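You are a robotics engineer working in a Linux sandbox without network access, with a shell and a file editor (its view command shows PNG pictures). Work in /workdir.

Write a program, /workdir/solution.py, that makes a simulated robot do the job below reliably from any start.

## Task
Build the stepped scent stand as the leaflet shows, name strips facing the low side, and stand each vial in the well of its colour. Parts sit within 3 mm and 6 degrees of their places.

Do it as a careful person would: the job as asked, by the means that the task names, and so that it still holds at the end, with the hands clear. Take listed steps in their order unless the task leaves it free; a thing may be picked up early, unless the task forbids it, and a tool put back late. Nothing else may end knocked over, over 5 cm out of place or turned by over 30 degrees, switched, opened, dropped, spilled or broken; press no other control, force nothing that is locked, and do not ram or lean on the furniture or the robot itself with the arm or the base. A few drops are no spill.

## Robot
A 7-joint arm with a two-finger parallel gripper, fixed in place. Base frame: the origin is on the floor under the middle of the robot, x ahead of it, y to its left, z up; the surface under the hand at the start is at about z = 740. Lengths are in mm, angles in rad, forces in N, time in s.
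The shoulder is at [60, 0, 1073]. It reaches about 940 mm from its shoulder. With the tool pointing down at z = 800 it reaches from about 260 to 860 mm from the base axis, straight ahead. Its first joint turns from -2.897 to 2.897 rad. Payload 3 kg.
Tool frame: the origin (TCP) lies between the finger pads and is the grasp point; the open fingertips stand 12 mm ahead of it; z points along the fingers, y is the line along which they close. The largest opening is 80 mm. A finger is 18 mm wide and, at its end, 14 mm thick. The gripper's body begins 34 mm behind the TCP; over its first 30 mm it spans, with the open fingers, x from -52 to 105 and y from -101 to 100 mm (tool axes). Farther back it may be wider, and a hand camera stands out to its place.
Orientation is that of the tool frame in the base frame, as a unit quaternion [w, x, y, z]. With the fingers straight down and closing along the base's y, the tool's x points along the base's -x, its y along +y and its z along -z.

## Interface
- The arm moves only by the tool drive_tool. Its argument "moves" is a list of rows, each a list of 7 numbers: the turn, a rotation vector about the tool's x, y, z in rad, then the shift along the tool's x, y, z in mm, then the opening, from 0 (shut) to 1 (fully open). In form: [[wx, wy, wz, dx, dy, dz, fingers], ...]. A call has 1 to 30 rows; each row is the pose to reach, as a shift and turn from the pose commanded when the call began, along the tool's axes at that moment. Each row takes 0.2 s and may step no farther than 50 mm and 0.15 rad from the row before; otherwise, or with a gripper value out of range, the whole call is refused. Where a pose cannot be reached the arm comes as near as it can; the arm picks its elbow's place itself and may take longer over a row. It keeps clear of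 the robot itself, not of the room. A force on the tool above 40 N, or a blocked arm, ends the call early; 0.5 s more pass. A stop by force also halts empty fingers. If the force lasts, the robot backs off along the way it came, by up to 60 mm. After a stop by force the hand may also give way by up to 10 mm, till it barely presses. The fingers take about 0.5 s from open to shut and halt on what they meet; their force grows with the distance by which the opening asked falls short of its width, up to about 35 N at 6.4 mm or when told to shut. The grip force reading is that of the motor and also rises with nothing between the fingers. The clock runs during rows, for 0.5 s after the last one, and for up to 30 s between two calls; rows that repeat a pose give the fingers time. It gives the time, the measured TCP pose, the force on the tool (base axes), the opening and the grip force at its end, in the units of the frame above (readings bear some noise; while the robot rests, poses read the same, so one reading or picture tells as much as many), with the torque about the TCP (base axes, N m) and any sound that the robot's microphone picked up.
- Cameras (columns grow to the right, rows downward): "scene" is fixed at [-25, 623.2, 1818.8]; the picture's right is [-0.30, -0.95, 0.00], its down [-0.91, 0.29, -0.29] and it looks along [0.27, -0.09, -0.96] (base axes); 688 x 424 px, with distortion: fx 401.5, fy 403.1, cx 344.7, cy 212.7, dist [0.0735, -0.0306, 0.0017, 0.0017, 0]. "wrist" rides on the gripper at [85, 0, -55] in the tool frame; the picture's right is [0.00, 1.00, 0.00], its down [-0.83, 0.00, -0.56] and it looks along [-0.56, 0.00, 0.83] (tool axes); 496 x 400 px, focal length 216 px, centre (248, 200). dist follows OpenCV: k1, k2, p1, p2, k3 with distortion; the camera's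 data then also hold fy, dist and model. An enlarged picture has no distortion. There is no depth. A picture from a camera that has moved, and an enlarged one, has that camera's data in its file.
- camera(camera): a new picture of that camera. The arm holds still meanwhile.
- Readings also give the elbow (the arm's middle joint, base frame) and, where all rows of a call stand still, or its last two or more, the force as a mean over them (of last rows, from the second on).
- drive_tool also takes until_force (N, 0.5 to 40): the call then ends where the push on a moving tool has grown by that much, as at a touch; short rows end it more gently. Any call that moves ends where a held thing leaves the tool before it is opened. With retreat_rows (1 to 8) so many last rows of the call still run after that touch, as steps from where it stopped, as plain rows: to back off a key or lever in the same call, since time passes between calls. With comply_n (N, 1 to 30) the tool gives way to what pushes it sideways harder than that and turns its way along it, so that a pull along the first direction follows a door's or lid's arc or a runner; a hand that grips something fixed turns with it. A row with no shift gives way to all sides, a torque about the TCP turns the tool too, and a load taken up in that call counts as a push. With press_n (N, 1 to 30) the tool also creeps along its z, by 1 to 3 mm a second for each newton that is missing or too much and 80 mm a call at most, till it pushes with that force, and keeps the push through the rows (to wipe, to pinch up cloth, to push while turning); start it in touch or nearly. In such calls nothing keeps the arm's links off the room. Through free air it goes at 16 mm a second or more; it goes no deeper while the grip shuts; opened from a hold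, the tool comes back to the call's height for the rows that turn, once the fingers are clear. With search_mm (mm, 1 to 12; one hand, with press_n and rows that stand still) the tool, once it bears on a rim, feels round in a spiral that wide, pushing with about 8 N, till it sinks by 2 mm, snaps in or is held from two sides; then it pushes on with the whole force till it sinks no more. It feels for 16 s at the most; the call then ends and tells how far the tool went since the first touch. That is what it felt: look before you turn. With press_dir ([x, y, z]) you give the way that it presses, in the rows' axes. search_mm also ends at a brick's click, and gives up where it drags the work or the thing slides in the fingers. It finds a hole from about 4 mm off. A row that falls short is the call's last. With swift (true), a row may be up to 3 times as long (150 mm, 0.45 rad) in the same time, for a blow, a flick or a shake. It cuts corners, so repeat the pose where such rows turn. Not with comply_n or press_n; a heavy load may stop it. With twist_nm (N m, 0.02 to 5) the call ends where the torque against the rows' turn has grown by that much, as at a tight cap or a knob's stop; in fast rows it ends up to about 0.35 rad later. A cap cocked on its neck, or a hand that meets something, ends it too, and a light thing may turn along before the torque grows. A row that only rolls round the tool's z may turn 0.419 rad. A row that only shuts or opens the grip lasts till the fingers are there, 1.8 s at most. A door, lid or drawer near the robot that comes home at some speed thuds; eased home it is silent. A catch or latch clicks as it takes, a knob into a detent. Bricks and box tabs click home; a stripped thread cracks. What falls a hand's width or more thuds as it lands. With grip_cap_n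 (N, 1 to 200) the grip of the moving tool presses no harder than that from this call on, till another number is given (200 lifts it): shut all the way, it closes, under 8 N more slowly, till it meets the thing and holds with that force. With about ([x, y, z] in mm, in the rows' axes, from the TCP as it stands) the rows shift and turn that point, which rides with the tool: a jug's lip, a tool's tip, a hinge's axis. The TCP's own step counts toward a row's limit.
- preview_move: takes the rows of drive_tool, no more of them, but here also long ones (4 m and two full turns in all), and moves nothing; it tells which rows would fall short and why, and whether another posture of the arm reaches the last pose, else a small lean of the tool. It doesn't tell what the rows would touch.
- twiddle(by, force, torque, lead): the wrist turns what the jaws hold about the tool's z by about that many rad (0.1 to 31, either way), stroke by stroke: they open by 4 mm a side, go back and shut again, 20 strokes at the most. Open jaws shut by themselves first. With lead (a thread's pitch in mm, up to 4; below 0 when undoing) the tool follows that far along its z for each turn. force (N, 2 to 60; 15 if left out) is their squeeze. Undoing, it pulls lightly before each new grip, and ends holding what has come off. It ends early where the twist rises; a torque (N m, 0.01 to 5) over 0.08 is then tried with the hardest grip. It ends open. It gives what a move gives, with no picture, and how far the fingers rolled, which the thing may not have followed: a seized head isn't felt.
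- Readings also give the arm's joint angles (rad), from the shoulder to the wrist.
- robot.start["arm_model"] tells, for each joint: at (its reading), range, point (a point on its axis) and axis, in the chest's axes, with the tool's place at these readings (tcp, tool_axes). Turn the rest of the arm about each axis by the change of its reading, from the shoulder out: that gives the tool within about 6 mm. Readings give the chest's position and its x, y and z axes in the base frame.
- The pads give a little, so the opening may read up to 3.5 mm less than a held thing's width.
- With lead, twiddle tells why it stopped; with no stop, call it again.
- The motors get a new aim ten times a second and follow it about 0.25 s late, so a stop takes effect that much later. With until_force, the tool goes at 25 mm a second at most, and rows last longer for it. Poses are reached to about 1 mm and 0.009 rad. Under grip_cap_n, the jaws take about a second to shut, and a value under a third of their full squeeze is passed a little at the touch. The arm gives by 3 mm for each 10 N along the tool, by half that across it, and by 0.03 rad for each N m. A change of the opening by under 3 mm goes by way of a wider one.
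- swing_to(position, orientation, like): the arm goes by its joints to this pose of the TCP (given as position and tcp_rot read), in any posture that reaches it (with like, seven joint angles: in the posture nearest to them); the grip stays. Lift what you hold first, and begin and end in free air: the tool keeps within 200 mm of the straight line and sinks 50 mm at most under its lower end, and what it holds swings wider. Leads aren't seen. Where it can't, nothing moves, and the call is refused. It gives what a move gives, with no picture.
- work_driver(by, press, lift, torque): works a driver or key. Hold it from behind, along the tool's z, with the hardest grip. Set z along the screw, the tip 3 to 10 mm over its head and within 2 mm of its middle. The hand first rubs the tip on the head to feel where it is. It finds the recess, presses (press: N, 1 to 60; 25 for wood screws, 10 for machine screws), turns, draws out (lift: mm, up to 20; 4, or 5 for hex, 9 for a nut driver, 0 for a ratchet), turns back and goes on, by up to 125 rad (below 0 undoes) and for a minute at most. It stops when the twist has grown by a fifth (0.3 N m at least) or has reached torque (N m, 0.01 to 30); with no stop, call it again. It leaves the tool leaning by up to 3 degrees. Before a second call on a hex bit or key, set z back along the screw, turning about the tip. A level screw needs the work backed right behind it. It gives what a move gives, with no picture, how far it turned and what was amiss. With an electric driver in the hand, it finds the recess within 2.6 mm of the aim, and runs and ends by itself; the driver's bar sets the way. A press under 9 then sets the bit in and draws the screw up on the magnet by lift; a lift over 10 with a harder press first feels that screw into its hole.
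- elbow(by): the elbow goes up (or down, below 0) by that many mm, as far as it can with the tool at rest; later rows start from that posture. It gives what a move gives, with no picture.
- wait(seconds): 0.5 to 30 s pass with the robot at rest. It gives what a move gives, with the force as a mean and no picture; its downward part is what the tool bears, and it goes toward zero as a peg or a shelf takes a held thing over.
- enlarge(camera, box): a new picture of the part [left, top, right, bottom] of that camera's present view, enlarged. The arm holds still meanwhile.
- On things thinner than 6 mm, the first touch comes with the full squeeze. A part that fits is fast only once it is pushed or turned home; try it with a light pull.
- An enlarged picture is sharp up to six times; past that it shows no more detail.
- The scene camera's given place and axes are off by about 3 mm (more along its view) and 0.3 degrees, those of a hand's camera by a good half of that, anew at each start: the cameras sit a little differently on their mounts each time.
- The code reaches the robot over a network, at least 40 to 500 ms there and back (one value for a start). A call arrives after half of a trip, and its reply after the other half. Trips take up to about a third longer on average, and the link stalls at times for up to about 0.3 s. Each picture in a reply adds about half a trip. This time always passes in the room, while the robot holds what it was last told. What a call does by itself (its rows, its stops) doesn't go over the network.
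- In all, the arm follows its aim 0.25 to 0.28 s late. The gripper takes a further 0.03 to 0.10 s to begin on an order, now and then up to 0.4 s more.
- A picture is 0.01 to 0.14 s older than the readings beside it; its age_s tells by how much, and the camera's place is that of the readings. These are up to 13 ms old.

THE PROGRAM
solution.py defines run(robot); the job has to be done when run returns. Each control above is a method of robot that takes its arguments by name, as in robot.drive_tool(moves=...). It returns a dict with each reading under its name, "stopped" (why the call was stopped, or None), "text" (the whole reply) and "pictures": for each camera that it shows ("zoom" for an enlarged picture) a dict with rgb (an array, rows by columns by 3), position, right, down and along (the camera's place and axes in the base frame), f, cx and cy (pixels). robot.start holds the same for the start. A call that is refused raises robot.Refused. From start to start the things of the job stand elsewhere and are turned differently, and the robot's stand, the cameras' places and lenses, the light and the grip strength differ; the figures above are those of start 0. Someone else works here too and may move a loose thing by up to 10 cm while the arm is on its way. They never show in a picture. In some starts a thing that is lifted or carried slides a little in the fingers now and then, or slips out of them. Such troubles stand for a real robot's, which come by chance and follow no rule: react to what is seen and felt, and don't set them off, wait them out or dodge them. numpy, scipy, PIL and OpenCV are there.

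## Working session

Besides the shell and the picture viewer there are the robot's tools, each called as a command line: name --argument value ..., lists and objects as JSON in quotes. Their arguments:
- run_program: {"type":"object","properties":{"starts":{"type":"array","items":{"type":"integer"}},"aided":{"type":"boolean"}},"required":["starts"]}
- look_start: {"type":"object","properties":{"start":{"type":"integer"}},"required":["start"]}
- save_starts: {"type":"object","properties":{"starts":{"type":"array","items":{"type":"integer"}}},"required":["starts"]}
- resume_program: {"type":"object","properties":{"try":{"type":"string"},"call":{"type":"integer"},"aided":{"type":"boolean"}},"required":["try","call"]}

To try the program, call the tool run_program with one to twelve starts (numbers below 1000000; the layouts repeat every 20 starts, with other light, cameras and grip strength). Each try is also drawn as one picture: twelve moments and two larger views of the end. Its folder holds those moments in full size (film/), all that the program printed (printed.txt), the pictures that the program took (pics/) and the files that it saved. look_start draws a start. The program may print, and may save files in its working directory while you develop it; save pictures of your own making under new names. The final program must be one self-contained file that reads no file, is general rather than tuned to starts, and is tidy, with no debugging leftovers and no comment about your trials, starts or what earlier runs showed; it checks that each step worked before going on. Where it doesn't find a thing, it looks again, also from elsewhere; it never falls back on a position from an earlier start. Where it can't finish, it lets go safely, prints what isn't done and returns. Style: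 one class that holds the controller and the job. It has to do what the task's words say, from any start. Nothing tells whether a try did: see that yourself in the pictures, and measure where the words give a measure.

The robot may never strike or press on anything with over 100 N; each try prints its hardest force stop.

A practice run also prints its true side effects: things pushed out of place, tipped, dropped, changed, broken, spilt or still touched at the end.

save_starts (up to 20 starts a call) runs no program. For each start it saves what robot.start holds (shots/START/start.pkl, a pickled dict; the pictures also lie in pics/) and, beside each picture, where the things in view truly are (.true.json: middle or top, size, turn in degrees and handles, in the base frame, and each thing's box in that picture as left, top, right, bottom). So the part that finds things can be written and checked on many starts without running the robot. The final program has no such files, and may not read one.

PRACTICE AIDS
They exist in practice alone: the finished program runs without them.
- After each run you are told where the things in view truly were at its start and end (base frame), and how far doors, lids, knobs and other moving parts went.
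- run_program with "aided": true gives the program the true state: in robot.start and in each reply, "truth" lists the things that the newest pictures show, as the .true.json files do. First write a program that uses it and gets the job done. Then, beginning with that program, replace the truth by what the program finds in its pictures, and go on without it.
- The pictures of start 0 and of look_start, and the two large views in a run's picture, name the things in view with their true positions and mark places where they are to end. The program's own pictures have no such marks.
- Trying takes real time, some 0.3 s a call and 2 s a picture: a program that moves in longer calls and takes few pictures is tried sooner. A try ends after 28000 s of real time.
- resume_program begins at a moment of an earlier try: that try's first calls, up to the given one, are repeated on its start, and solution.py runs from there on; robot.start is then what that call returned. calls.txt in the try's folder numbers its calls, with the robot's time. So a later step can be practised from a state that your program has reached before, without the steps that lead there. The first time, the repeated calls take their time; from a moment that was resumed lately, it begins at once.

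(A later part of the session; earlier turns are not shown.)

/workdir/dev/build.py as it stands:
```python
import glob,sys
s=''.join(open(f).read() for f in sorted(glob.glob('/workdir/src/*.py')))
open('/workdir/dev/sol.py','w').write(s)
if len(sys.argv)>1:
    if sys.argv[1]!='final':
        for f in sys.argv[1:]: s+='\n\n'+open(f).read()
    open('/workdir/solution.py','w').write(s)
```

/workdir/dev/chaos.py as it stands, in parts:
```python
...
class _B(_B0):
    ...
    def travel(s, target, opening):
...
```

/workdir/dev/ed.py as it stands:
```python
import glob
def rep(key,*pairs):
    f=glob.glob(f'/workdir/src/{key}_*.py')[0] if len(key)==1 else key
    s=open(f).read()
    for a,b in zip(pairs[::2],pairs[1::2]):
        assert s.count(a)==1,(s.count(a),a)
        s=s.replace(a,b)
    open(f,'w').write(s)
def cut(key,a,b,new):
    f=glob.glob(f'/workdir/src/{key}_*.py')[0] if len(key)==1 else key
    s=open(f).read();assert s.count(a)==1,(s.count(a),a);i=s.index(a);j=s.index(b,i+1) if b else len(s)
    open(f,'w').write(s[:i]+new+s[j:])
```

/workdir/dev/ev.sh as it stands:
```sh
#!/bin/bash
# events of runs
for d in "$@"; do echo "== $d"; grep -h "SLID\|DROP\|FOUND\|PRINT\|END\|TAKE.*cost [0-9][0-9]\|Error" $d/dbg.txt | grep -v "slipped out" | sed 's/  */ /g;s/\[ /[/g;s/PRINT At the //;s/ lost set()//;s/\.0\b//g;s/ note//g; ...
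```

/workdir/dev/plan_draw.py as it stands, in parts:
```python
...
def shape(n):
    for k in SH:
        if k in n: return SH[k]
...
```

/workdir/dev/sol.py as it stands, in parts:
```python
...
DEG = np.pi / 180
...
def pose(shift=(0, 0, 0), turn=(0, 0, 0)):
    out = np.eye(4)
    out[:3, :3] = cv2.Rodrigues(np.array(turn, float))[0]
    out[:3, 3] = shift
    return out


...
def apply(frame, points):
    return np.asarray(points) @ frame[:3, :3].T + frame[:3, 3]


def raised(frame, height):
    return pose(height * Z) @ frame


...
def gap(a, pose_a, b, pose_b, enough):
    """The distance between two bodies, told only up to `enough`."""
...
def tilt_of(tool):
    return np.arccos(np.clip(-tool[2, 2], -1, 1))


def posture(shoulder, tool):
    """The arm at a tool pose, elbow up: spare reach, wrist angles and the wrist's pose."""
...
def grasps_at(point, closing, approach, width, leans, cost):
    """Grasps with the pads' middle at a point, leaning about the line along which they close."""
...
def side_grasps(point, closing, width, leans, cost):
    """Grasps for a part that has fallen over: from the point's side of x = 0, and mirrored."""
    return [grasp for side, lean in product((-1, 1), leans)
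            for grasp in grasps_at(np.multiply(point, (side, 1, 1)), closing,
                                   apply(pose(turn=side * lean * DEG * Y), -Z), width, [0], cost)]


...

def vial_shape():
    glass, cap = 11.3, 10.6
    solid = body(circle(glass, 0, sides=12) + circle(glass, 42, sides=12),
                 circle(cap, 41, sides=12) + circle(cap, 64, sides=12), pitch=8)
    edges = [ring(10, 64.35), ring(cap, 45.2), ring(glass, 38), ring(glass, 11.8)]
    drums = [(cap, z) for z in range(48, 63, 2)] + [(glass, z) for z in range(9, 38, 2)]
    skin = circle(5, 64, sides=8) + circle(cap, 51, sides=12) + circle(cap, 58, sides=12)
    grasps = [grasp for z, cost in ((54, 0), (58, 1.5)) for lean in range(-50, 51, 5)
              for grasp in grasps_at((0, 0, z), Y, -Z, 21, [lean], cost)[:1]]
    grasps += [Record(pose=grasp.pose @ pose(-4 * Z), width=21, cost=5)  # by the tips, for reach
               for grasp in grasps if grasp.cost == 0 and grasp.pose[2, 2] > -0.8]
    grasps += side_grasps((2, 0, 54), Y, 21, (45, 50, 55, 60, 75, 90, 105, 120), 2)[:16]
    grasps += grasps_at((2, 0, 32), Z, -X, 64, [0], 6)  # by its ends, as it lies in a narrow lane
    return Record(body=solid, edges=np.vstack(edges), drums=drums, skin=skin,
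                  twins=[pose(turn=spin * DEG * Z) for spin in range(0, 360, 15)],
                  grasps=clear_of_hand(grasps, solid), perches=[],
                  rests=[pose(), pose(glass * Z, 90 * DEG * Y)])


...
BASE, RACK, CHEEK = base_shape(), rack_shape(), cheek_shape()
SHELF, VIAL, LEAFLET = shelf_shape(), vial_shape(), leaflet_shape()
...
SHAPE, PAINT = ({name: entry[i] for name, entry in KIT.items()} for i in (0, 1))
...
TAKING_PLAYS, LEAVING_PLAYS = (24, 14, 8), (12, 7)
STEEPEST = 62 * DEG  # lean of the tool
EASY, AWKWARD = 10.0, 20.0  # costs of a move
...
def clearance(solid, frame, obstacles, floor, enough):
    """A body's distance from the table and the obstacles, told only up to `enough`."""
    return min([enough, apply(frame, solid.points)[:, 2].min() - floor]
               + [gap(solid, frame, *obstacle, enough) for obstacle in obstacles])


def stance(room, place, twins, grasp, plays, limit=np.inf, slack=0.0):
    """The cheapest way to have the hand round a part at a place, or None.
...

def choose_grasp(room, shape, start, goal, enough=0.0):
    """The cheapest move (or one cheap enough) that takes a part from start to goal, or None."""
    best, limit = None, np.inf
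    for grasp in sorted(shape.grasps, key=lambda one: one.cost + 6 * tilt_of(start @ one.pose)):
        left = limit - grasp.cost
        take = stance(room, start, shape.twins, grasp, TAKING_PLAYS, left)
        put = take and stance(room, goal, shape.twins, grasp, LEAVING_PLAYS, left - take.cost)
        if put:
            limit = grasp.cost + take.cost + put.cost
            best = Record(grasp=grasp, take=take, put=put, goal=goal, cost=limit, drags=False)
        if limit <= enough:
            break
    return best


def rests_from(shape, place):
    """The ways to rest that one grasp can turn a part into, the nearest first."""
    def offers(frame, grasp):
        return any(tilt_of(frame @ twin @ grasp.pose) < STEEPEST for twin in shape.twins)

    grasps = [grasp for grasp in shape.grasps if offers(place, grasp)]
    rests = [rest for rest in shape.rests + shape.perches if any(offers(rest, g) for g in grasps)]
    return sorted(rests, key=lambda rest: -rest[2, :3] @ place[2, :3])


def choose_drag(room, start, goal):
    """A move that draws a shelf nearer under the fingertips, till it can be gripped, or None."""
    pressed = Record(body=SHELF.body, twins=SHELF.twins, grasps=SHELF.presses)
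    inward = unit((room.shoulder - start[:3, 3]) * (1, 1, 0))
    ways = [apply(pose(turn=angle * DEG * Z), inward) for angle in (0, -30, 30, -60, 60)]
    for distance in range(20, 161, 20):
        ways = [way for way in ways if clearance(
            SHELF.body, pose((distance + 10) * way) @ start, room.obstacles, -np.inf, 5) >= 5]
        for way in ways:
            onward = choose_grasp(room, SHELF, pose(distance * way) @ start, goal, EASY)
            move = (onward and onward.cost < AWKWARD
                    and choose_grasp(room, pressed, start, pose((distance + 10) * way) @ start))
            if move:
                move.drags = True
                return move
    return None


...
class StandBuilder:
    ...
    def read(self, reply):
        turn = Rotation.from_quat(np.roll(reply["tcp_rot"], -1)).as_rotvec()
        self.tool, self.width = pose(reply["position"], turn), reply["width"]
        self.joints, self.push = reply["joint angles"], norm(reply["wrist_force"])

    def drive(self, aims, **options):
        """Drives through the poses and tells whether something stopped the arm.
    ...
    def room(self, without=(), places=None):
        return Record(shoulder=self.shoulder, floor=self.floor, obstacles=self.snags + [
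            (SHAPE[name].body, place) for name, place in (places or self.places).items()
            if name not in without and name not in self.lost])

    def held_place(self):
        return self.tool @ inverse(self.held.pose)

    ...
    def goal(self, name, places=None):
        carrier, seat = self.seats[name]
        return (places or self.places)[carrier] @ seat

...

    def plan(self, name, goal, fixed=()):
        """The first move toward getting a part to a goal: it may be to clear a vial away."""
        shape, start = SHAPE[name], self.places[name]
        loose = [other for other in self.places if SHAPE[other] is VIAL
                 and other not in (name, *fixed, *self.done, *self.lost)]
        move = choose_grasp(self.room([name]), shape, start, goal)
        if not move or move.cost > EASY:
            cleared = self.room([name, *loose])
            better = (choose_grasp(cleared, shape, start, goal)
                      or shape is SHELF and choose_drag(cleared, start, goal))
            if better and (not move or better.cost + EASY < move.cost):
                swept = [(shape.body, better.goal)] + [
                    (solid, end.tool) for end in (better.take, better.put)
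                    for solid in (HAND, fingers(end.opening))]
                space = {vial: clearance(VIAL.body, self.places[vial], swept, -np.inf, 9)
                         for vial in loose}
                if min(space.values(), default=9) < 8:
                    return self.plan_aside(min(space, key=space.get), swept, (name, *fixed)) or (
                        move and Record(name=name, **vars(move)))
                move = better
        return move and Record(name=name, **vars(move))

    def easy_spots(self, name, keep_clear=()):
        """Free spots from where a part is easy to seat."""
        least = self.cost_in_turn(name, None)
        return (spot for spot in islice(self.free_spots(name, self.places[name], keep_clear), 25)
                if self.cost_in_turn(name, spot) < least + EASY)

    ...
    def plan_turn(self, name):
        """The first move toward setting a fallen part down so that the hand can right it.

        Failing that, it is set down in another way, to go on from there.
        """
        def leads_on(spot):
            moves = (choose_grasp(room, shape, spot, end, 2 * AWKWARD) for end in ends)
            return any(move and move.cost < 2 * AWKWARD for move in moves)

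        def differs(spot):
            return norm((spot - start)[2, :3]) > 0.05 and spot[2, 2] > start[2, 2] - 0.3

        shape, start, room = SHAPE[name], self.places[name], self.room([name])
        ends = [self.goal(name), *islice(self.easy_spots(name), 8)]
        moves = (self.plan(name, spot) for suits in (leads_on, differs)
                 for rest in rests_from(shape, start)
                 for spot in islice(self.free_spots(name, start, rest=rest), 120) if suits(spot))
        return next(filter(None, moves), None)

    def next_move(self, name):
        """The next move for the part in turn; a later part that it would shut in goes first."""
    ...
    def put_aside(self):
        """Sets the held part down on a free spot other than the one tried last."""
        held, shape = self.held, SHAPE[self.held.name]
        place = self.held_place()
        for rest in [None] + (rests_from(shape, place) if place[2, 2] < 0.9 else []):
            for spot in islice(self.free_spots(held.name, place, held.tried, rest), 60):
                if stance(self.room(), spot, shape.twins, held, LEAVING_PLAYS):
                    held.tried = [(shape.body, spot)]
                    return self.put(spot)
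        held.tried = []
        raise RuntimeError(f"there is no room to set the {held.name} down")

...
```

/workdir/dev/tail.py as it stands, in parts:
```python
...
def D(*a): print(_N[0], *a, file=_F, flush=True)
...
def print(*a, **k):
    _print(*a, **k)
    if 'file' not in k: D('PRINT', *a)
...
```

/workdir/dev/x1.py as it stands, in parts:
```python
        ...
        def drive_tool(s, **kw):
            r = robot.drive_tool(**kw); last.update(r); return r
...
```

```bash
cd /workdir/dev && PYTHONPATH=. python3 - <<'E'
from ed import *
rep('c','''    grasps += side_grasps((2, 0, 54), Y, 21, (45, 50, 55, 60, 75, 90, 105, 120), 2)[:16]
    grasps += grasps_at((2, 0, 32), Z, -X, 64, [0], 6)  # by its ends, as it lies in a narrow lane
''','''    grasps += lying_vial_grasps()
''','''def vial_shape():
''','''def lying_vial_grasps():
    """By the cap, the glass or both ends; or askew, which only swings it round for the next try."""
    grasps = grasps_at((2, 0, 54), Y, -X, 21, (0, -15, 15, -30, 30, -35, 35, -40, 40, -45, 45), 2)
    grasps += grasps_at((2, 0, 32), Z, -X, 64, [0], 8)
    for z in (32, 12):
        grasps += grasps_at((2, 0, z), Y, -X, 22, range(-45, 46, 15), 6)
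    for z, (skew, span), side in product((52, 32, 12), ((30, 36), (50, 54)), (-1, 1)):
        turn = pose(turn=side * skew * DEG * X)
        grasps += grasps_at((2, 0, z), apply(turn, Y), -X, span, (0, -30, 30), 40)
    return grasps


def vial_shape():
''')
rep('e','''        left = limit - grasp.cost
        take = stance(room, start, shape.twins, grasp, TAKING_PLAYS, left)
''','''        left = limit - grasp.cost
        take = left > 0 and stance(room, start, shape.twins, grasp, TAKING_PLAYS, left)
''')
cut('e','def rests_from','def choose_drag','''def rests_from(shape, place, grasps):
    """The ways to rest that one of some grasps can turn a part into, the nearest first."""
    rests = [rest for rest in shape.rests + shape.perches
             if any(tilt_of(rest @ twin @ grasp.pose) < STEEPEST
                    for twin, grasp in product(shape.twins, grasps))]
    return sorted(rests, key=lambda rest: -rest[2, :3] @ place[2, :3])


''')
rep('f','''        ends = [self.goal(name), *islice(self.easy_spots(name), 8)]
        moves = (self.plan(name, spot) for suits in (leads_on, differs)
                 for rest in rests_from(shape, start)
''','''        ends = [self.goal(name), *islice(self.easy_spots(name), 8)]
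        cleared = self.room([name, *self.loose_vials()])
        grasps = [grasp for grasp in shape.grasps
                  if stance(cleared, start, shape.twins, grasp, TAKING_PLAYS)]
        moves = (self.plan(name, spot) for suits in (leads_on, differs)
                 for rest in rests_from(shape, start, grasps)
''','''        loose = [other for other in self.places if SHAPE[other] is VIAL
                 and other not in (name, *fixed, *self.done, *self.lost)]
''','''        loose = [vial for vial in self.loose_vials() if vial not in (name, *fixed)]
''','''    def plan(self, name, goal, fixed=()):''','''    def loose_vials(self):
        return [name for name in self.places
                if SHAPE[name] is VIAL and name not in self.done | self.lost]

    def plan(self, name, goal, fixed=()):''','rests_from(shape, place) if','rests_from(shape, place, [held]) if')
E
cd ..; python3 dev/build.py; python3 - <<'E'
import sys;sys.path[:0]=['dev','dev/keep']
import sol,final1,numpy as np
print(len(sol.VIAL.grasps),len(final1.VIAL.grasps),'old kept',sum(any(np.allclose(g.pose,h.pose,atol=1e-6) for h in sol.VIAL.grasps) for g in final1.VIAL.grasps))
print('least upright tilt of askew grasps',min(sol.tilt_of(g.pose) for g in sol.VIAL.grasps if g.cost>=40)/sol.DEG)
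E
export OMP_NUM_THREADS=1; timeout 550 python3 dev/t32.py vial - 1 2 6 & timeout 550 python3 dev/t32.py vial - 11 14 0 3 4 5 7 8; wait
```

```text
171 64 old kept 48
least upright tilt of askew grasps 64.34109372674472
11 pink vial@10 r823 up0 P-pin:51 P-pin:21 27s
14 black via@11 r738 up0 black:XXXX 45s
0 yellow vi@7 r777 up0  1s
3 yellow vi@7 r453 up0 P-yel:5 29s
1 black via@11 r663 up0 P-bla:56 P-bla:19 160s
4 red vial@12 r304 up0 P-red:16e 84s
2 pink vial@10 r453 up0 P-pin:49 65s
5 purple vi@9 r494 up0 P-red:0 P-bro:0 pur:27 5s
6 black via@11 r750 up0 P-bla:45 P-bla:17 55s
vial bad 0 of 3
7 purple vi@9 r694 up0 P-pur:21 62s
8 blue vial@8 r477 up0 P-blu:12 45s
vial bad 1 of 8
```

```bash
cd /workdir/dev && PYTHONPATH=. python3 - <<'E'
from ed import *
cut('e','def choose_grasp','def choose_drag','''def faces_up(shape, place, grasp):
    """Whether the hand can come from above to a grasp of a part at a place."""
    return np.min(place[2] @ shape.twins @ grasp.pose[:, 2]) < -np.cos(STEEPEST)


def choose_grasp(room, shape, start, goal, enough=0.0, limit=np.inf):
    """The cheapest move (or one cheap enough) that takes a part from start to goal, or None."""
    best = None
    for grasp in sorted(shape.grasps, key=lambda one: one.cost + 6 * tilt_of(start @ one.pose)):
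        left = limit - grasp.cost
        if left <= 0 or not all(faces_up(shape, end, grasp) for end in (start, goal)):
            continue
        take = stance(room, start, shape.twins, grasp, TAKING_PLAYS, left)
        put = take and stance(room, goal, shape.twins, grasp, LEAVING_PLAYS, left - take.cost)
        if put:
            limit = grasp.cost + take.cost + put.cost
            best = Record(grasp=grasp, take=take, put=put, goal=goal, cost=limit, drags=False)
            if limit <= enough:
                break
    return best


def rests_from(shape, place, grasps):
    """The ways to rest that one of some grasps can turn a part into, the nearest first."""
    rests = [rest for rest in shape.rests + shape.perches
             if any(faces_up(shape, rest, grasp) for grasp in grasps)]
    return sorted(rests, key=lambda rest: -rest[2, :3] @ place[2, :3])


''')
rep('f','''            moves = (choose_grasp(room, shape, spot, end, 2 * AWKWARD) for end in ends)
            return any(move and move.cost < 2 * AWKWARD for move in moves)
''','''            return any(choose_grasp(room, shape, spot, end, np.inf, 2 * AWKWARD) for end in ends)
''')
E
cd ..; python3 dev/build.py; export OMP_NUM_THREADS=1; python3 -m cProfile -s cumtime dev/t32.py vial - 1 7 | grep -v "^$" | cut -c1-130 | head -24
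```

```text
1 black via@11 r663 up0 P-bla:56 P-bla:19 57s
7 purple vi@9 r694 up0 P-pur:21 19s
vial bad 0 of 2
         116357100 function calls (116043206 primitive calls) in 102.947 seconds
   Ordered by: cumulative time
   ncalls  tottime  percall  cumtime  percall filename:lineno(function)
    530/1    0.004    0.000  102.948  102.948 {built-in method builtins.exec}
        1    0.000    0.000  102.948  102.948 t32.py:1(<module>)
      691    0.167    0.000   94.023    0.136 sol.py:900(choose_grasp)
    25226    1.410    0.000   93.885    0.004 sol.py:863(stance)
       22    0.000    0.000   85.617    3.892 t32.py:3(advance)
       25    0.002    0.000   85.613    3.425 sol.py:1593(next_move)
       83    0.000    0.000   67.919    0.818 {built-in method builtins.next}
    57383    0.545    0.000   60.892    0.001 sol.py:857(clearance)
   877618    9.172    0.000   59.999    0.000 sol.py:123(gap)
        2    0.002    0.001   46.627   23.314 sol.py:1572(plan_turn)
        7    0.001    0.000   42.193    6.028 sol.py:1588(<genexpr>)
      369    0.004    0.000   33.855    0.092 sol.py:1467(cost_in_turn)
   140942    9.692    0.000   31.881    0.000 sol.py:188(posture)
       81    0.001    0.000   31.728    0.392 sol.py:1540(plan)
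       80    0.000    0.000   28.454    0.356 {built-in method builtins.any}
       24    0.000    0.000   28.454    1.186 sol.py:1577(leads_on)
      204    0.000    0.000   28.454    0.139 sol.py:1578(<genexpr>)
        3    0.000    0.000   26.442    8.814 sol.py:1567(plan_aside)
```

```bash
cd /workdir; cat dev/chaos.py; head -c 700 dev/pp.py; export OMP_NUM_THREADS=1; (python3 dev/t32.py board 0 50 > /tmp/a.txt 2>&1 &); (python3 dev/t32.py vial 20 70 > /tmp/b.txt 2>&1 &)
```

```text
_B0 = _B
class _B(_B0):
    dropped = ()
    def travel(s, target, opening):
        if s.held and s.held.name not in s.dropped:
            s.dropped += (s.held.name,)
            rng = np.random.default_rng(int(abs(s.robot.start['position'][0]) * 10) + len(s.dropped))
            if rng.random() < _P[s.held.name.split()[-1]]:
                s.rise(); room, load = s.room(), s.load()
                path = route(room, load, free_above(room, load, s.aim), free_above(room, load, target))
                aims = paced([s.aim, *path], 35, .125)[:22]; k = int(len(aims) * rng.uniform(.15, .9))
                rows = [[*turn_of(t), *t[:3, 3], 0 if i < k else (s.held.width + 8) / 80] for i, t in enumerate(inverse(s.aim) @ aims[:k + 2])]
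                s.read(s.robot.drive_tool(moves=np.array(rows).tolist())); s.aim = s.tool
                D('DROP', s.held.name, (s.tool @ inverse(s.held.pose))[:3, 3]); s.drive([s.aim] * 3)
        return super().travel(target, opening)
    def find_lost(s):
        l = set(s.lost); t = _tm.process_time(); super().find_lost()
        D('FOUND', [(n, s.places[n][:3, 3].round().tolist(), s.places[n][2, :3].round(2).tolist()) for n in l - s.lost], 'lost', s.lost, '%.0fs' % (_tm.process_time() - t))
    def to_do(s):
        r = [n for n in super().to_do() if _P[n.split()[-1]] >= 0]
        return [n for n in r if not ('vial' in n and s.fails.get(n, 0) > 3 and not s.held)]
    fails = {}
    def step(s, n):
        try: return super().step(n)
        except RuntimeError: s.fails[n] = s.fails.get(n, 0) + 1; raise
def print(*a, **k):
    if 'file' in k: _print(*a, **k)
    else: D('PRINT', *a)
_P = dict(cheek=0, shelf=0, vial=0.0)
_B1 = _B
class _B(_B1):
    seen = ()
    def put(s, spot=None):
        if not hasattr(s, 'rng'): s.rng = np.random.default_rng(int(abs(s.robot.start['position'][0]) * 10))
        n = s.held.name
        if spot is not None or n in s.seen: return super().put(spot)
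        s.seen += (n,); h = s.held; g = s.goal(n); u = s.rng.random(); sg = s.rng.choice([-1, 1])
        if u < .3:
            s.note('base', s.places['base'] @ pose(sg * s.rng.choice([40, 52]) * X)); D('DROP alias', n)
        elif n in ROWS: h.bias = sg * 30 * g[:3, 0]; D('DROP pivot', n, sg)
        elif u < .6:
            a = s.rng.uniform(0, 6.3); h.bias = 8 * np.array([np.cos(a), np.
```

```bash
cd /workdir; cat > dev/pn.py <<'E'
_P = dict(cheek=0, shelf=0, vial=0.0)
_B1 = _B
class _B(_B1):
    seen = ()
    def put(s, spot=None):
        if not hasattr(s, 'rng'): s.rng = np.random.default_rng(int(abs(s.robot.start['position'][0]) * 10))
        n = s.held.name
        if spot is not None or n in s.seen or 'vial' not in n or n.split()[0] in ('green', 'orange', 'blue'): return super().put(spot)
        s.seen += (n,)
        for _ in range(500):
            p = s.places['base'] @ pose((*s.rng.uniform(-190, 190, 2), 0)); p[:3, :3] = s.held_place()[:3, :3]
            if 15 < gap(VIAL.body, p, BASE.body, s.places['base'], 99) < 45 and clearance(VIAL.body, p, s.room().obstacles, -np.inf, 20) > 14 and posture(s.shoulder, raised(p @ s.held.pose, 150)).spare > 10: break
        s.travel(p @ s.held.pose, 0)
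        a = s.rng.uniform(0, 6.28); w = np.array([np.cos(a), np.sin(a), 0]) * .12
        rows = [[*(w * i), 0, 0, -8 * i, 0 if i < 3 else .45] for i in (1, 2, 3, 3, 3)]
        s.read(s.robot.drive_tool(moves=np.array(rows).tolist())); s.aim = s.tool
        D('DROP', n, s.held_place()[:3, 3]); s.drive([s.aim] * 3); s.drive([s.aim] * 3)
E
python3 dev/build.py dev/tail.py dev/chaos.py dev/pn.py; sleep 500; cat /tmp/a.txt /tmp/b.txt
```

```text
12 second ch@0 r556 up0 P-top:2 P-pin:21 P-bro:0 P-sec:22 13s
15 first che@0 r852 up0 first:XXXX 1s
24 base note@2 r798 up0 base :XXXX 8s
31 second ch@1 r786 up0 secon:XXXX 0s
37 first che@0 r764 up0 first:XXXX 1s
24 purple vi@9 r658 up0 purpl:XXXX 15s
32 pink vial@10 r791 up0 P-bro:0 P-red:1 P-pin:14e P-pin:24 44s
```

run_program --starts '[226,234,222,230]' --aided true

```text
start 226: the program ran to its end; ended at 1647 s after 683 calls; force stops 0; side effects: none; picture: runs/039_start226/film.png
truly, at the start (base frame, mm): slotted base middle [472.0, 501.0, 751.0], turned -45.0 degrees; stepped cheek middle [674.0, 448.0, 799.0], turned -61.0 degrees; stepped cheek middle [705.0, 392.0, 799.0], turned -61.0 degrees; base note shelf middle [278.0, 712.0, 748.0], turned 38.0 degrees; brown scent vial middle [314.0, 485.0, 772.0], turned -132.0 degrees; red scent vial middle [601.0, 630.0, 772.0], turned 136.0 degrees; black scent vial middle [755.0, 332.0, 772.0], turned 10.0 degrees; heart note shelf middle [164.0, 739.0, 748.0], turned -148.0 degrees; pink scent vial middle [391.0, 336.0, 772.0], turned -168.0 degrees; purple scent vial middle [527.0, 314.0, 772.0], turned 108.0 degrees; blue scent vial middle [584.0, 229.0, 772.0], turned -92.0 degrees; top note shelf middle [328.0, 614.0, 748.0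], turned -151.0 degrees; yellow scent vial middle [574.0, 125.0, 772.0], turned -25.0 degrees; orange scent vial middle [648.0, 178.0, 772.0], turned 7.0 degrees; green scent vial middle [636.0, 567.0, 772.0], turned -103.0 degrees; cheek rack middle [689.0, 420.0, 749.0], turned -61.0 degrees
truly, at the end (base frame, mm): slotted base middle [473.0, 501.0, 751.0], turned -45.0 degrees; stepped cheek middle [408.0, 566.0, 805.0], turned 135.0 degrees; stepped cheek middle [538.0, 436.0, 805.0], turned 135.0 degrees; base note shelf middle [508.0, 535.0, 784.0], turned 135.0 degrees; brown scent vial middle [545.0, 499.0, 813.0], turned 1.0 degrees; red scent vial middle [446.0, 724.0, 751.0], turned -139.0 degrees; black scent vial middle [336.0, 474.0, 751.0], turned -157.0 degrees; heart note shelf middle [472.0, 500.0, 818.0], turned 135.0 degrees; pink scent vial middle [508.0, 464.0, 847.0], turned 74.0 degrees; purple scent vial middle [472.0, 500.0, 847.0], turned -72.0 degrees; blue scent vial middle [436.0, 537.0, 847.0], turned -77.0 degrees; top note shelf middle [438.0, 465.0, 852.0], turned 135.0 degrees; yellow scent vial middle [566.0, 640.0, 751.0], turned 2.0 degrees; orange scent vial middle [438.0, 466.0, 881.0], turned 36.0 degrees; green scent vial middle [401.0, 503.0, 881.0], turned -88.0 degrees; leaflet middle [663.0, 753.0, 873.0], turned -47.0 degrees
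truly, parts that move: gift box right front ear turns from 90 (shut) to 0 (open) degrees: 0 at the start, 0 to 0 on the way, 0 at the end

start 234: the program ran to its end; ended at 1847 s after 810 calls; force stops 0; side effects: so musk broken; picture: runs/039_start234/film.png
truly, at the start (base frame, mm): slotted base middle [379.0, 532.0, 751.0], turned -52.0 degrees; stepped cheek middle [556.0, 365.0, 799.0], turned -45.0 degrees; stepped cheek middle [601.0, 319.0, 799.0], turned -45.0 degrees; base note shelf middle [320.0, 748.0, 748.0], turned 38.0 degrees; brown scent vial middle [495.0, 380.0, 772.0], turned 34.0 degrees; red scent vial middle [474.0, 262.0, 772.0], turned -10.0 degrees; black scent vial middle [652.0, 265.0, 772.0], turned -53.0 degrees; heart note shelf middle [61.0, 735.0, 748.0], turned -131.0 degrees; pink scent vial middle [344.0, 302.0, 772.0], turned 118.0 degrees; purple scent vial middle [516.0, 178.0, 772.0], turned 3.0 degrees; blue scent vial middle [578.0, 167.0, 772.0], turned -172.0 degrees; top note shelf middle [223.0, 434.0, 748.0], turned 137.0 degrees; yellow scent vial middle [539.0, 454.0, 772.0], turned -125.0 degrees; orange scent vial middle [607.0, 209.0, 772.0], turned -112.0 degrees; green scent vial middle [407.0, 330.0, 772.0], turned -91.0 degrees; cheek rack middle [579.0, 342.0, 749.0], turned -45.0 degrees
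truly, at the end (base frame, mm): slotted base middle [379.0, 532.0, 751.0], turned -52.0 degrees; stepped cheek middle [436.0, 460.0, 805.0], turned 128.0 degrees; stepped cheek middle [322.0, 604.0, 805.0], turned 128.0 degrees; base note shelf middle [417.0, 563.0, 784.0], turned 128.0 degrees; brown scent vial middle [449.0, 523.0, 813.0], turned 54.0 degrees; red scent vial middle [417.0, 563.0, 813.0], turned -71.0 degrees; black scent vial middle [-6528.0, -4597.0, -60023.0], turned -81.0 degrees; heart note shelf middle [378.0, 532.0, 818.0], turned 128.0 degrees; pink scent vial middle [410.0, 491.0, 847.0], turned 85.0 degrees; purple scent vial middle [378.0, 531.0, 847.0], turned 65.0 degrees; blue scent vial middle [347.0, 573.0, 847.0], turned -152.0 degrees; top note shelf middle [340.0, 501.0, 852.0], turned 128.0 degrees; yellow scent vial middle [354.0, 876.0, 751.0], turned -92.0 degrees; orange scent vial middle [340.0, 502.0, 881.0], turned -58.0 degrees; green scent vial middle [307.0, 542.0, 881.0], turned -83.0 degrees; leaflet middle [631.0, 680.0, 873.0], turned -40.0 degrees

start 222: the program ran to its end; ended at 1245 s after 601 calls; force stops 0; side effects: none; picture: runs/039_start222/film.png
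truly, at the start (base frame, mm): slotted base middle [436.0, 414.0, 751.0], turned 53.0 degrees; stepped cheek middle [594.0, 258.0, 799.0], turned -46.0 degrees; stepped cheek middle [639.0, 212.0, 799.0], turned -46.0 degrees; base note shelf middle [249.0, 580.0, 748.0], turned 51.0 degrees; brown scent vial middle [547.0, 41.0, 772.0], turned -119.0 degrees; red scent vial middle [296.0, 273.0, 772.0], turned -17.0 degrees; black scent vial middle [160.0, 429.0, 772.0], turned -105.0 degrees; heart note shelf middle [46.0, 630.0, 748.0], turned -123.0 degrees; pink scent vial middle [478.0, 111.0, 772.0], turned -146.0 degrees; purple scent vial middle [378.0, 235.0, 772.0], turned -50.0 degrees; blue scent vial middle [464.0, 7.0, 772.0], turned -132.0 degrees; top note shelf middle [305.0, 487.0, 748.0], turned 44.0 degrees; yellow scent vial middle [566.0, 311.0, 772.0], turned 167.0 degrees; orange scent vial middle [621.0, 109.0, 772.0], turned -94.0 degrees; green scent vial middle [560.0, -12.0, 772.0], turned 143.0 degrees; cheek rack middle [617.0, 235.0, 749.0], turned -46.0 degrees
truly, at the end (base frame, mm): slotted base middle [436.0, 414.0, 751.0], turned 53.0 degrees; stepped cheek middle [491.0, 488.0, 805.0], turned 53.0 degrees; stepped cheek middle [381.0, 341.0, 805.0], turned 53.0 degrees; base note shelf middle [476.0, 385.0, 784.0], turned 53.0 degrees; brown scent vial middle [444.0, 343.0, 813.0], turned -146.0 degrees; red scent vial middle [318.0, 456.0, 751.0], turned -60.0 degrees; black scent vial middle [506.0, 427.0, 813.0], turned -141.0 degrees; heart note shelf middle [436.0, 414.0, 818.0], turned 53.0 degrees; pink scent vial middle [406.0, 372.0, 847.0], turned -51.0 degrees; purple scent vial middle [437.0, 414.0, 847.0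], turned -159.0 degrees; blue scent vial middle [468.0, 456.0, 847.0], turned -169.0 degrees; top note shelf middle [396.0, 444.0, 852.0], turned 54.0 degrees; yellow scent vial middle [366.0, 403.0, 881.0], turned 158.0 degrees; orange scent vial middle [397.0, 444.0, 881.0], turned -56.0 degrees; green scent vial middle [427.0, 487.0, 881.0], turned -149.0 degrees; cheek rack middle [617.0, 235.0, 749.0], turned -46.0 degrees

start 230: the program ran to its end; ended at 2021 s after 960 calls; force stops 0; side effects: so amber broken; picture: runs/039_start230/film.png
truly, at the start (base frame, mm): slotted base middle [324.0, 427.0, 751.0], turned 120.0 degrees; stepped cheek middle [590.0, 416.0, 799.0], turned -43.0 degrees; stepped cheek middle [637.0, 372.0, 799.0], turned -43.0 degrees; base note shelf middle [212.0, 690.0, 748.0], turned 48.0 degrees; brown scent vial middle [588.0, 163.0, 772.0], turned 34.0 degrees; red scent vial middle [542.0, 617.0, 772.0], turned 144.0 degrees; black scent vial middle [423.0, 267.0, 772.0], turned 172.0 degrees; heart note shelf middle [205.0, 830.0, 748.0], turned -138.0 degrees; pink scent vial middle [462.0, 609.0, 772.0], turned -43.0 degrees; purple scent vial middle [521.0, 442.0, 772.0], turned -36.0 degrees; blue scent vial middle [553.0, 203.0, 772.0], turned 107.0 degrees; top note shelf middle [251.0, 619.0, 748.0], turned 48.0 degrees; yellow scent vial middle [711.0, 352.0, 772.0], turned -95.0 degrees; orange scent vial middle [425.0, 201.0, 772.0], turned 156.0 degrees; green scent vial middle [507.0, 332.0, 772.0], turned 115.0 degrees
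truly, at the end (base frame, mm): slotted base middle [324.0, 427.0, 751.0], turned 120.0 degrees; stepped cheek middle [371.0, 348.0, 805.0], turned 121.0 degrees; stepped cheek middle [277.0, 506.0, 805.0], turned 121.0 degrees; base note shelf middle [366.0, 452.0, 784.0], turned 121.0 degrees; brown scent vial middle [311.0, 696.0, 751.0], turned 15.0 degrees; red scent vial middle [-5775.0, -5287.0, -59985.0], turned 57.0 degrees; black scent vial middle [340.0, 498.0, 813.0], turned -180.0 degrees; heart note shelf middle [324.0, 427.0, 818.0], turned 121.0 degrees; pink scent vial middle [-12.0, 176.0, 57.0], turned 60.0 degrees; blue scent vial middle [297.0, 472.0, 847.0], turned 123.0 degrees; leaflet middle [574.0, 795.0, 873.0], turned -48.0 degrees; matchbox middle [48.0, 897.0, 748.0], turned 35.0 degrees; votive middle [-44.0, 819.0, 754.0], turned -45.0 degrees
```

```bash
cd /workdir; cp dev/keep/final1.py solution.py; cat /tmp/a.txt /tmp/b.txt; dev/ev.sh runs/039_* | grep -v "DROP\|SLID" | cut -c1-110
```

```text
12 second ch@0 r556 up0 P-top:2 P-pin:21 P-bro:0 P-sec:22 13s
15 first che@0 r852 up0 first:XXXX 1s
24 base note@2 r798 up0 base :XXXX 8s
31 second ch@1 r786 up0 secon:XXXX 0s
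37 first che@0 r764 up0 first:XXXX 1s
38 second ch@0 r940 up0 secon:XXXX 1s
41 second ch@1 r748 up0 secon:XXXX 1s
board bad 6 of 50
24 purple vi@9 r658 up0 purpl:XXXX 15s
32 pink vial@10 r791 up0 P-bro:0 P-red:1 P-pin:14e P-pin:24 44s
36 purple vi@9 r804 up0 purpl:XXXX 6s
46 red vial@12 r848 up0 red v:XXXX 14s
52 orange vi@6 r707 up0 orang:XXXX 5s
65 green via@5 r608 up0 P-bla:0 P-blu:0 P-blu:0 P-gre:47 118s
vial bad 4 of 50
== runs/039_start222
239 FOUND ['yellow vial' [599 393 751] [-1 0 -0]] 8s
239 TAKE yellow vial cost 17 [5. 0. 32.] tilt 30 15 open 80
266 TAKE yellow vial cost 29.8 [4.6 0. 33.5] tilt 30 60 open 46
341 FOUND ['purple vial' [402 249 751] [-1 -0 -0]] 8s
341 TAKE purple vial cost 16.9 [4.6 0. 55.5] tilt 30 60 open 45
389 FOUND ['pink vial' [299 445 751] [-1 0 -0]] 9s
389 TAKE pink vial cost 27.6 [5. 0. 32.] tilt 45 30 open 80
413 TAKE pink vial cost 13.2 [2.3 0. 55.9] tilt 40 50 open 45
463 FOUND ['black vial' [479 587 740] [0 -0 1]] 8s
463 TAKE black vial cost 10.2 [-0.8 0. 60.9] tilt 15 15 open 45
519 FOUND ['red vial' [290 440 751] [-1 0 -0]] 10s
519 red vial: the red vial cannot be got at.
525 FOUND ['red vial' [290 441 751] [-1 0 -0]] 9s
564 FOUND ['brown vial' [289 323 751] [-1 -0 -0]] 9s
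564 TAKE brown vial cost 15.5 [2.3 0. 55.9] tilt 40 50 open 45
601 PRINT The stand is built and filled.
601 END real 1540 cpu 326
== runs/039_start226
47 second cheek: the second cheek does not go in.
70 FOUND ['base' [473 501 740] [0 -0 1]] 3s
108 first cheek: the first cheek does not go in.
247 FOUND ['top shelf' [324 610 740] [-0 0 1]] 8s
341 FOUND ['yellow vial' [567 608 751] [-1 -0 -0]] 8s
341 yellow vial: the yellow vial cannot be got at.
347 FOUND ['yellow vial' [567 608 751] [-1 0 -0]] 8s
405 FOUND ['purple vial' [331 474 740] [-0 0 1]] 9s
456 FOUND ['pink vial' [307 552 751] [-1 -0 -0]] 8s
456 TAKE pink vial cost 20.8 [5. 0. 32.] tilt 15 30 open 80
480 TAKE pink vial cost 22.4 [4.5 0. 55.7] tilt 35 55 open 45
532 FOUND ['black vial' [324 504 751] [-1 -0 -0]] 8s
532 black vial: the black vial cannot be got at.
559 FOUND ['black vial' [324 504 751] [-1 0 -0]] 9s
582 FOUND ['red vial' [466 699 751] [-1 -0 -0]] 8s
582 red vial: the red vial cannot be got at.
622 FOUND ['brown vial' [450 354 751] [-1 -0 -0]] 8s
645 TAKE brown vial cost 26 [2.1 0. 60.1] tilt 45 45 open 45
683 PRINT The stand is built and filled.
683 END real 1958 cpu 528
== runs/039_start230
231 FOUND ['yellow vial' [731 358 751] [-1 -0 -0]] 7s
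256 TAKE yellow vial cost 22.6 [4.6 0. 33.5] tilt 30 60 open 46
279 FOUND ['yellow vial' [196 546 751] [-1 -0 -0]] 8s
279 TAKE yellow vial cost 17.2 [5. 0. 32.] tilt 45 0 open 80
380 FOUND ['purple vial' [287 596 751] [-1 -0 -0]] 8s
380 TAKE purple vial cost 17.5 [5. 0. 12.] tilt 15 0 open 30
392 purple vial: the fingers did not get to the purple vial.
392 purple vial: the purple vial cannot be got at.
399 FOUND ['purple vial' [288 596 751] [-1 -0 -0]] 8s
468 FOUND [] lost {'pink vial'} 26s
468 pink vial: not found: pink vial.
599 FOUND ['black vial' [509 155 751] [1 0 -0.01]] lost {'pink vial'} 42s
627 TAKE black vial cost 11.8 [2.3 0. 55.9] tilt 41 50 open 45
719 FOUND [] lost {'pink vial' 'red vial'} 68s
719 red vial: not found: red vial.
856 FOUND ['brown vial' [323 646 758] [-1 -0.02 0.07]] lost {'pink vial' 'red vial'} 81s
856 TAKE brown vial cost 16.9 [4.6 0. 55.5] tilt 30 60 open 45
859 brown vial: not seen where it was: brown vial.
903 FOUND ['brown vial' [324 643 758] [-1 -0.02 0.07]] lost {'pink vial' 'red vial'} 75s
903 TAKE brown vial cost 16.5 [4.6 0. 55.5] tilt 30 60 open 45
948 FOUND ['brown vial' [305 725 746] [-0.99 0.01 0.12]] lost {'pink vial' 'red vial'} 79s
948 TAKE brown vial cost 24.4 [4.6 0. 33.5] tilt 23 60 open 46
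959 brown vial: the grasp no longer suits the brown vial.
960 PRINT The stand is built and filled.
960 END real 2447 cpu 801
== runs/039_start234
104 FOUND ['base shelf' [318 748 739] [-0 -0 1]] 9s
173 FOUND ['top shelf' [203 406 739] [0 0 1]] 10s
272 FOUND ['yellow vial' [321 878 751] [-1 0 -0]] 7s
272 yellow vial: the yellow vial cannot be got at.
278 FOUND ['yellow vial' [321 877 751] [-1 0 -0]] 7s
314 blue vial: the blue vial does not go in.
374 FOUND ['purple vial' [562 469 751] [-1 0 -0]] 8s
374 TAKE purple vial cost 11.9 [5. 0. 32.] tilt 15 15 open 80
398 TAKE purple vial cost 25.2 [4.5 0. 55.7] tilt 35 55 open 29
449 FOUND ['pink vial' [426 664 739] [0 -0 1]] 9s
524 FOUND ['black vial' [216 331 751] [-1 0 0]] 28s
524 TAKE black vial cost 29.9 [2.1 0. 56.1] tilt 45 45 open 45
530 black vial: not seen where it was: black vial.
565 FOUND [] lost {'black vial'} 28s
565 black vial: not found: black vial.
655 FOUND ['red vial' [221 587 739] [0 -0 1]] lost {'black vial'} 31s
741 FOUND ['brown vial' [492 436 751] [-1 -0 -0]] lost {'black vial'} 54s
741 TAKE brown vial cost 19.7 [5. 0. 32.] tilt 30 0 open 80
766 TAKE brown vial cost 21.5 [4.6 0. 55.5] tilt 30 60 open 45
810 PRINT The stand is built and filled.
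810 END real 1966 cpu 451
```

```bash
cd /workdir && ls && ls src dev dev/keep && wc -l src/*.py && cat dev/build.py
```

```text
dev
pics
runs
shots
solution.py
src
start0
view
dev:
a1.py
a2.py
a3.py
a4.py
a5.py
ba.py
build.py
chaos.py
col.pkl
col2.pkl
ds.py
ed.py
ev.sh
ins.py
keep
layouts.pkl
layouts.py
mont.py
pc.py
pd2.py
plan_draw.py
pm.py
pn.py
pp.py
puts.sh
pv.py
rv.py
rv2.py
seg.sh
sol.py
stats.py
survey.py
survey2.py
t1.py
t10.py
t11.py
t12.py
t13.py
t14.py
t15.py
t16.py
t17.py
t18.py
t19.py
t2.py
t20.py
t21.py
t22.py
t23.py
t24.py
t25.py
t26.py
t27.py
t28.py
t29.py
t3.py
t30.py
t31.py
t32.py
t33.py
t34.py
t4.py
t5.py
t6.py
t7.py
t8.py
t9.py
tail.py
x1.py
x2.py
x3.py
xlib.py

dev/keep:
final1.py
run021.py
run023.py
run026.py
run035.py
src021
src022

src:
a_geometry.py
b_arm.py
c_parts.py
d_vision.py
e_plan.py
f_job.py
  150 src/a_geometry.py
   94 src/b_arm.py
  192 src/c_parts.py
  400 src/d_vision.py
  145 src/e_plan.py
  815 src/f_job.py
 1796 total
import glob,sys
s=''.join(open(f).read() for f in sorted(glob.glob('/workdir/src/*.py')))
open('/workdir/dev/sol.py','w').write(s)
if len(sys.argv)>1:
    if sys.argv[1]!='final':
        for f in sys.argv[1:]: s+='\n\n'+open(f).read()
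    open('/workdir/solution.py','w').write(s)
```

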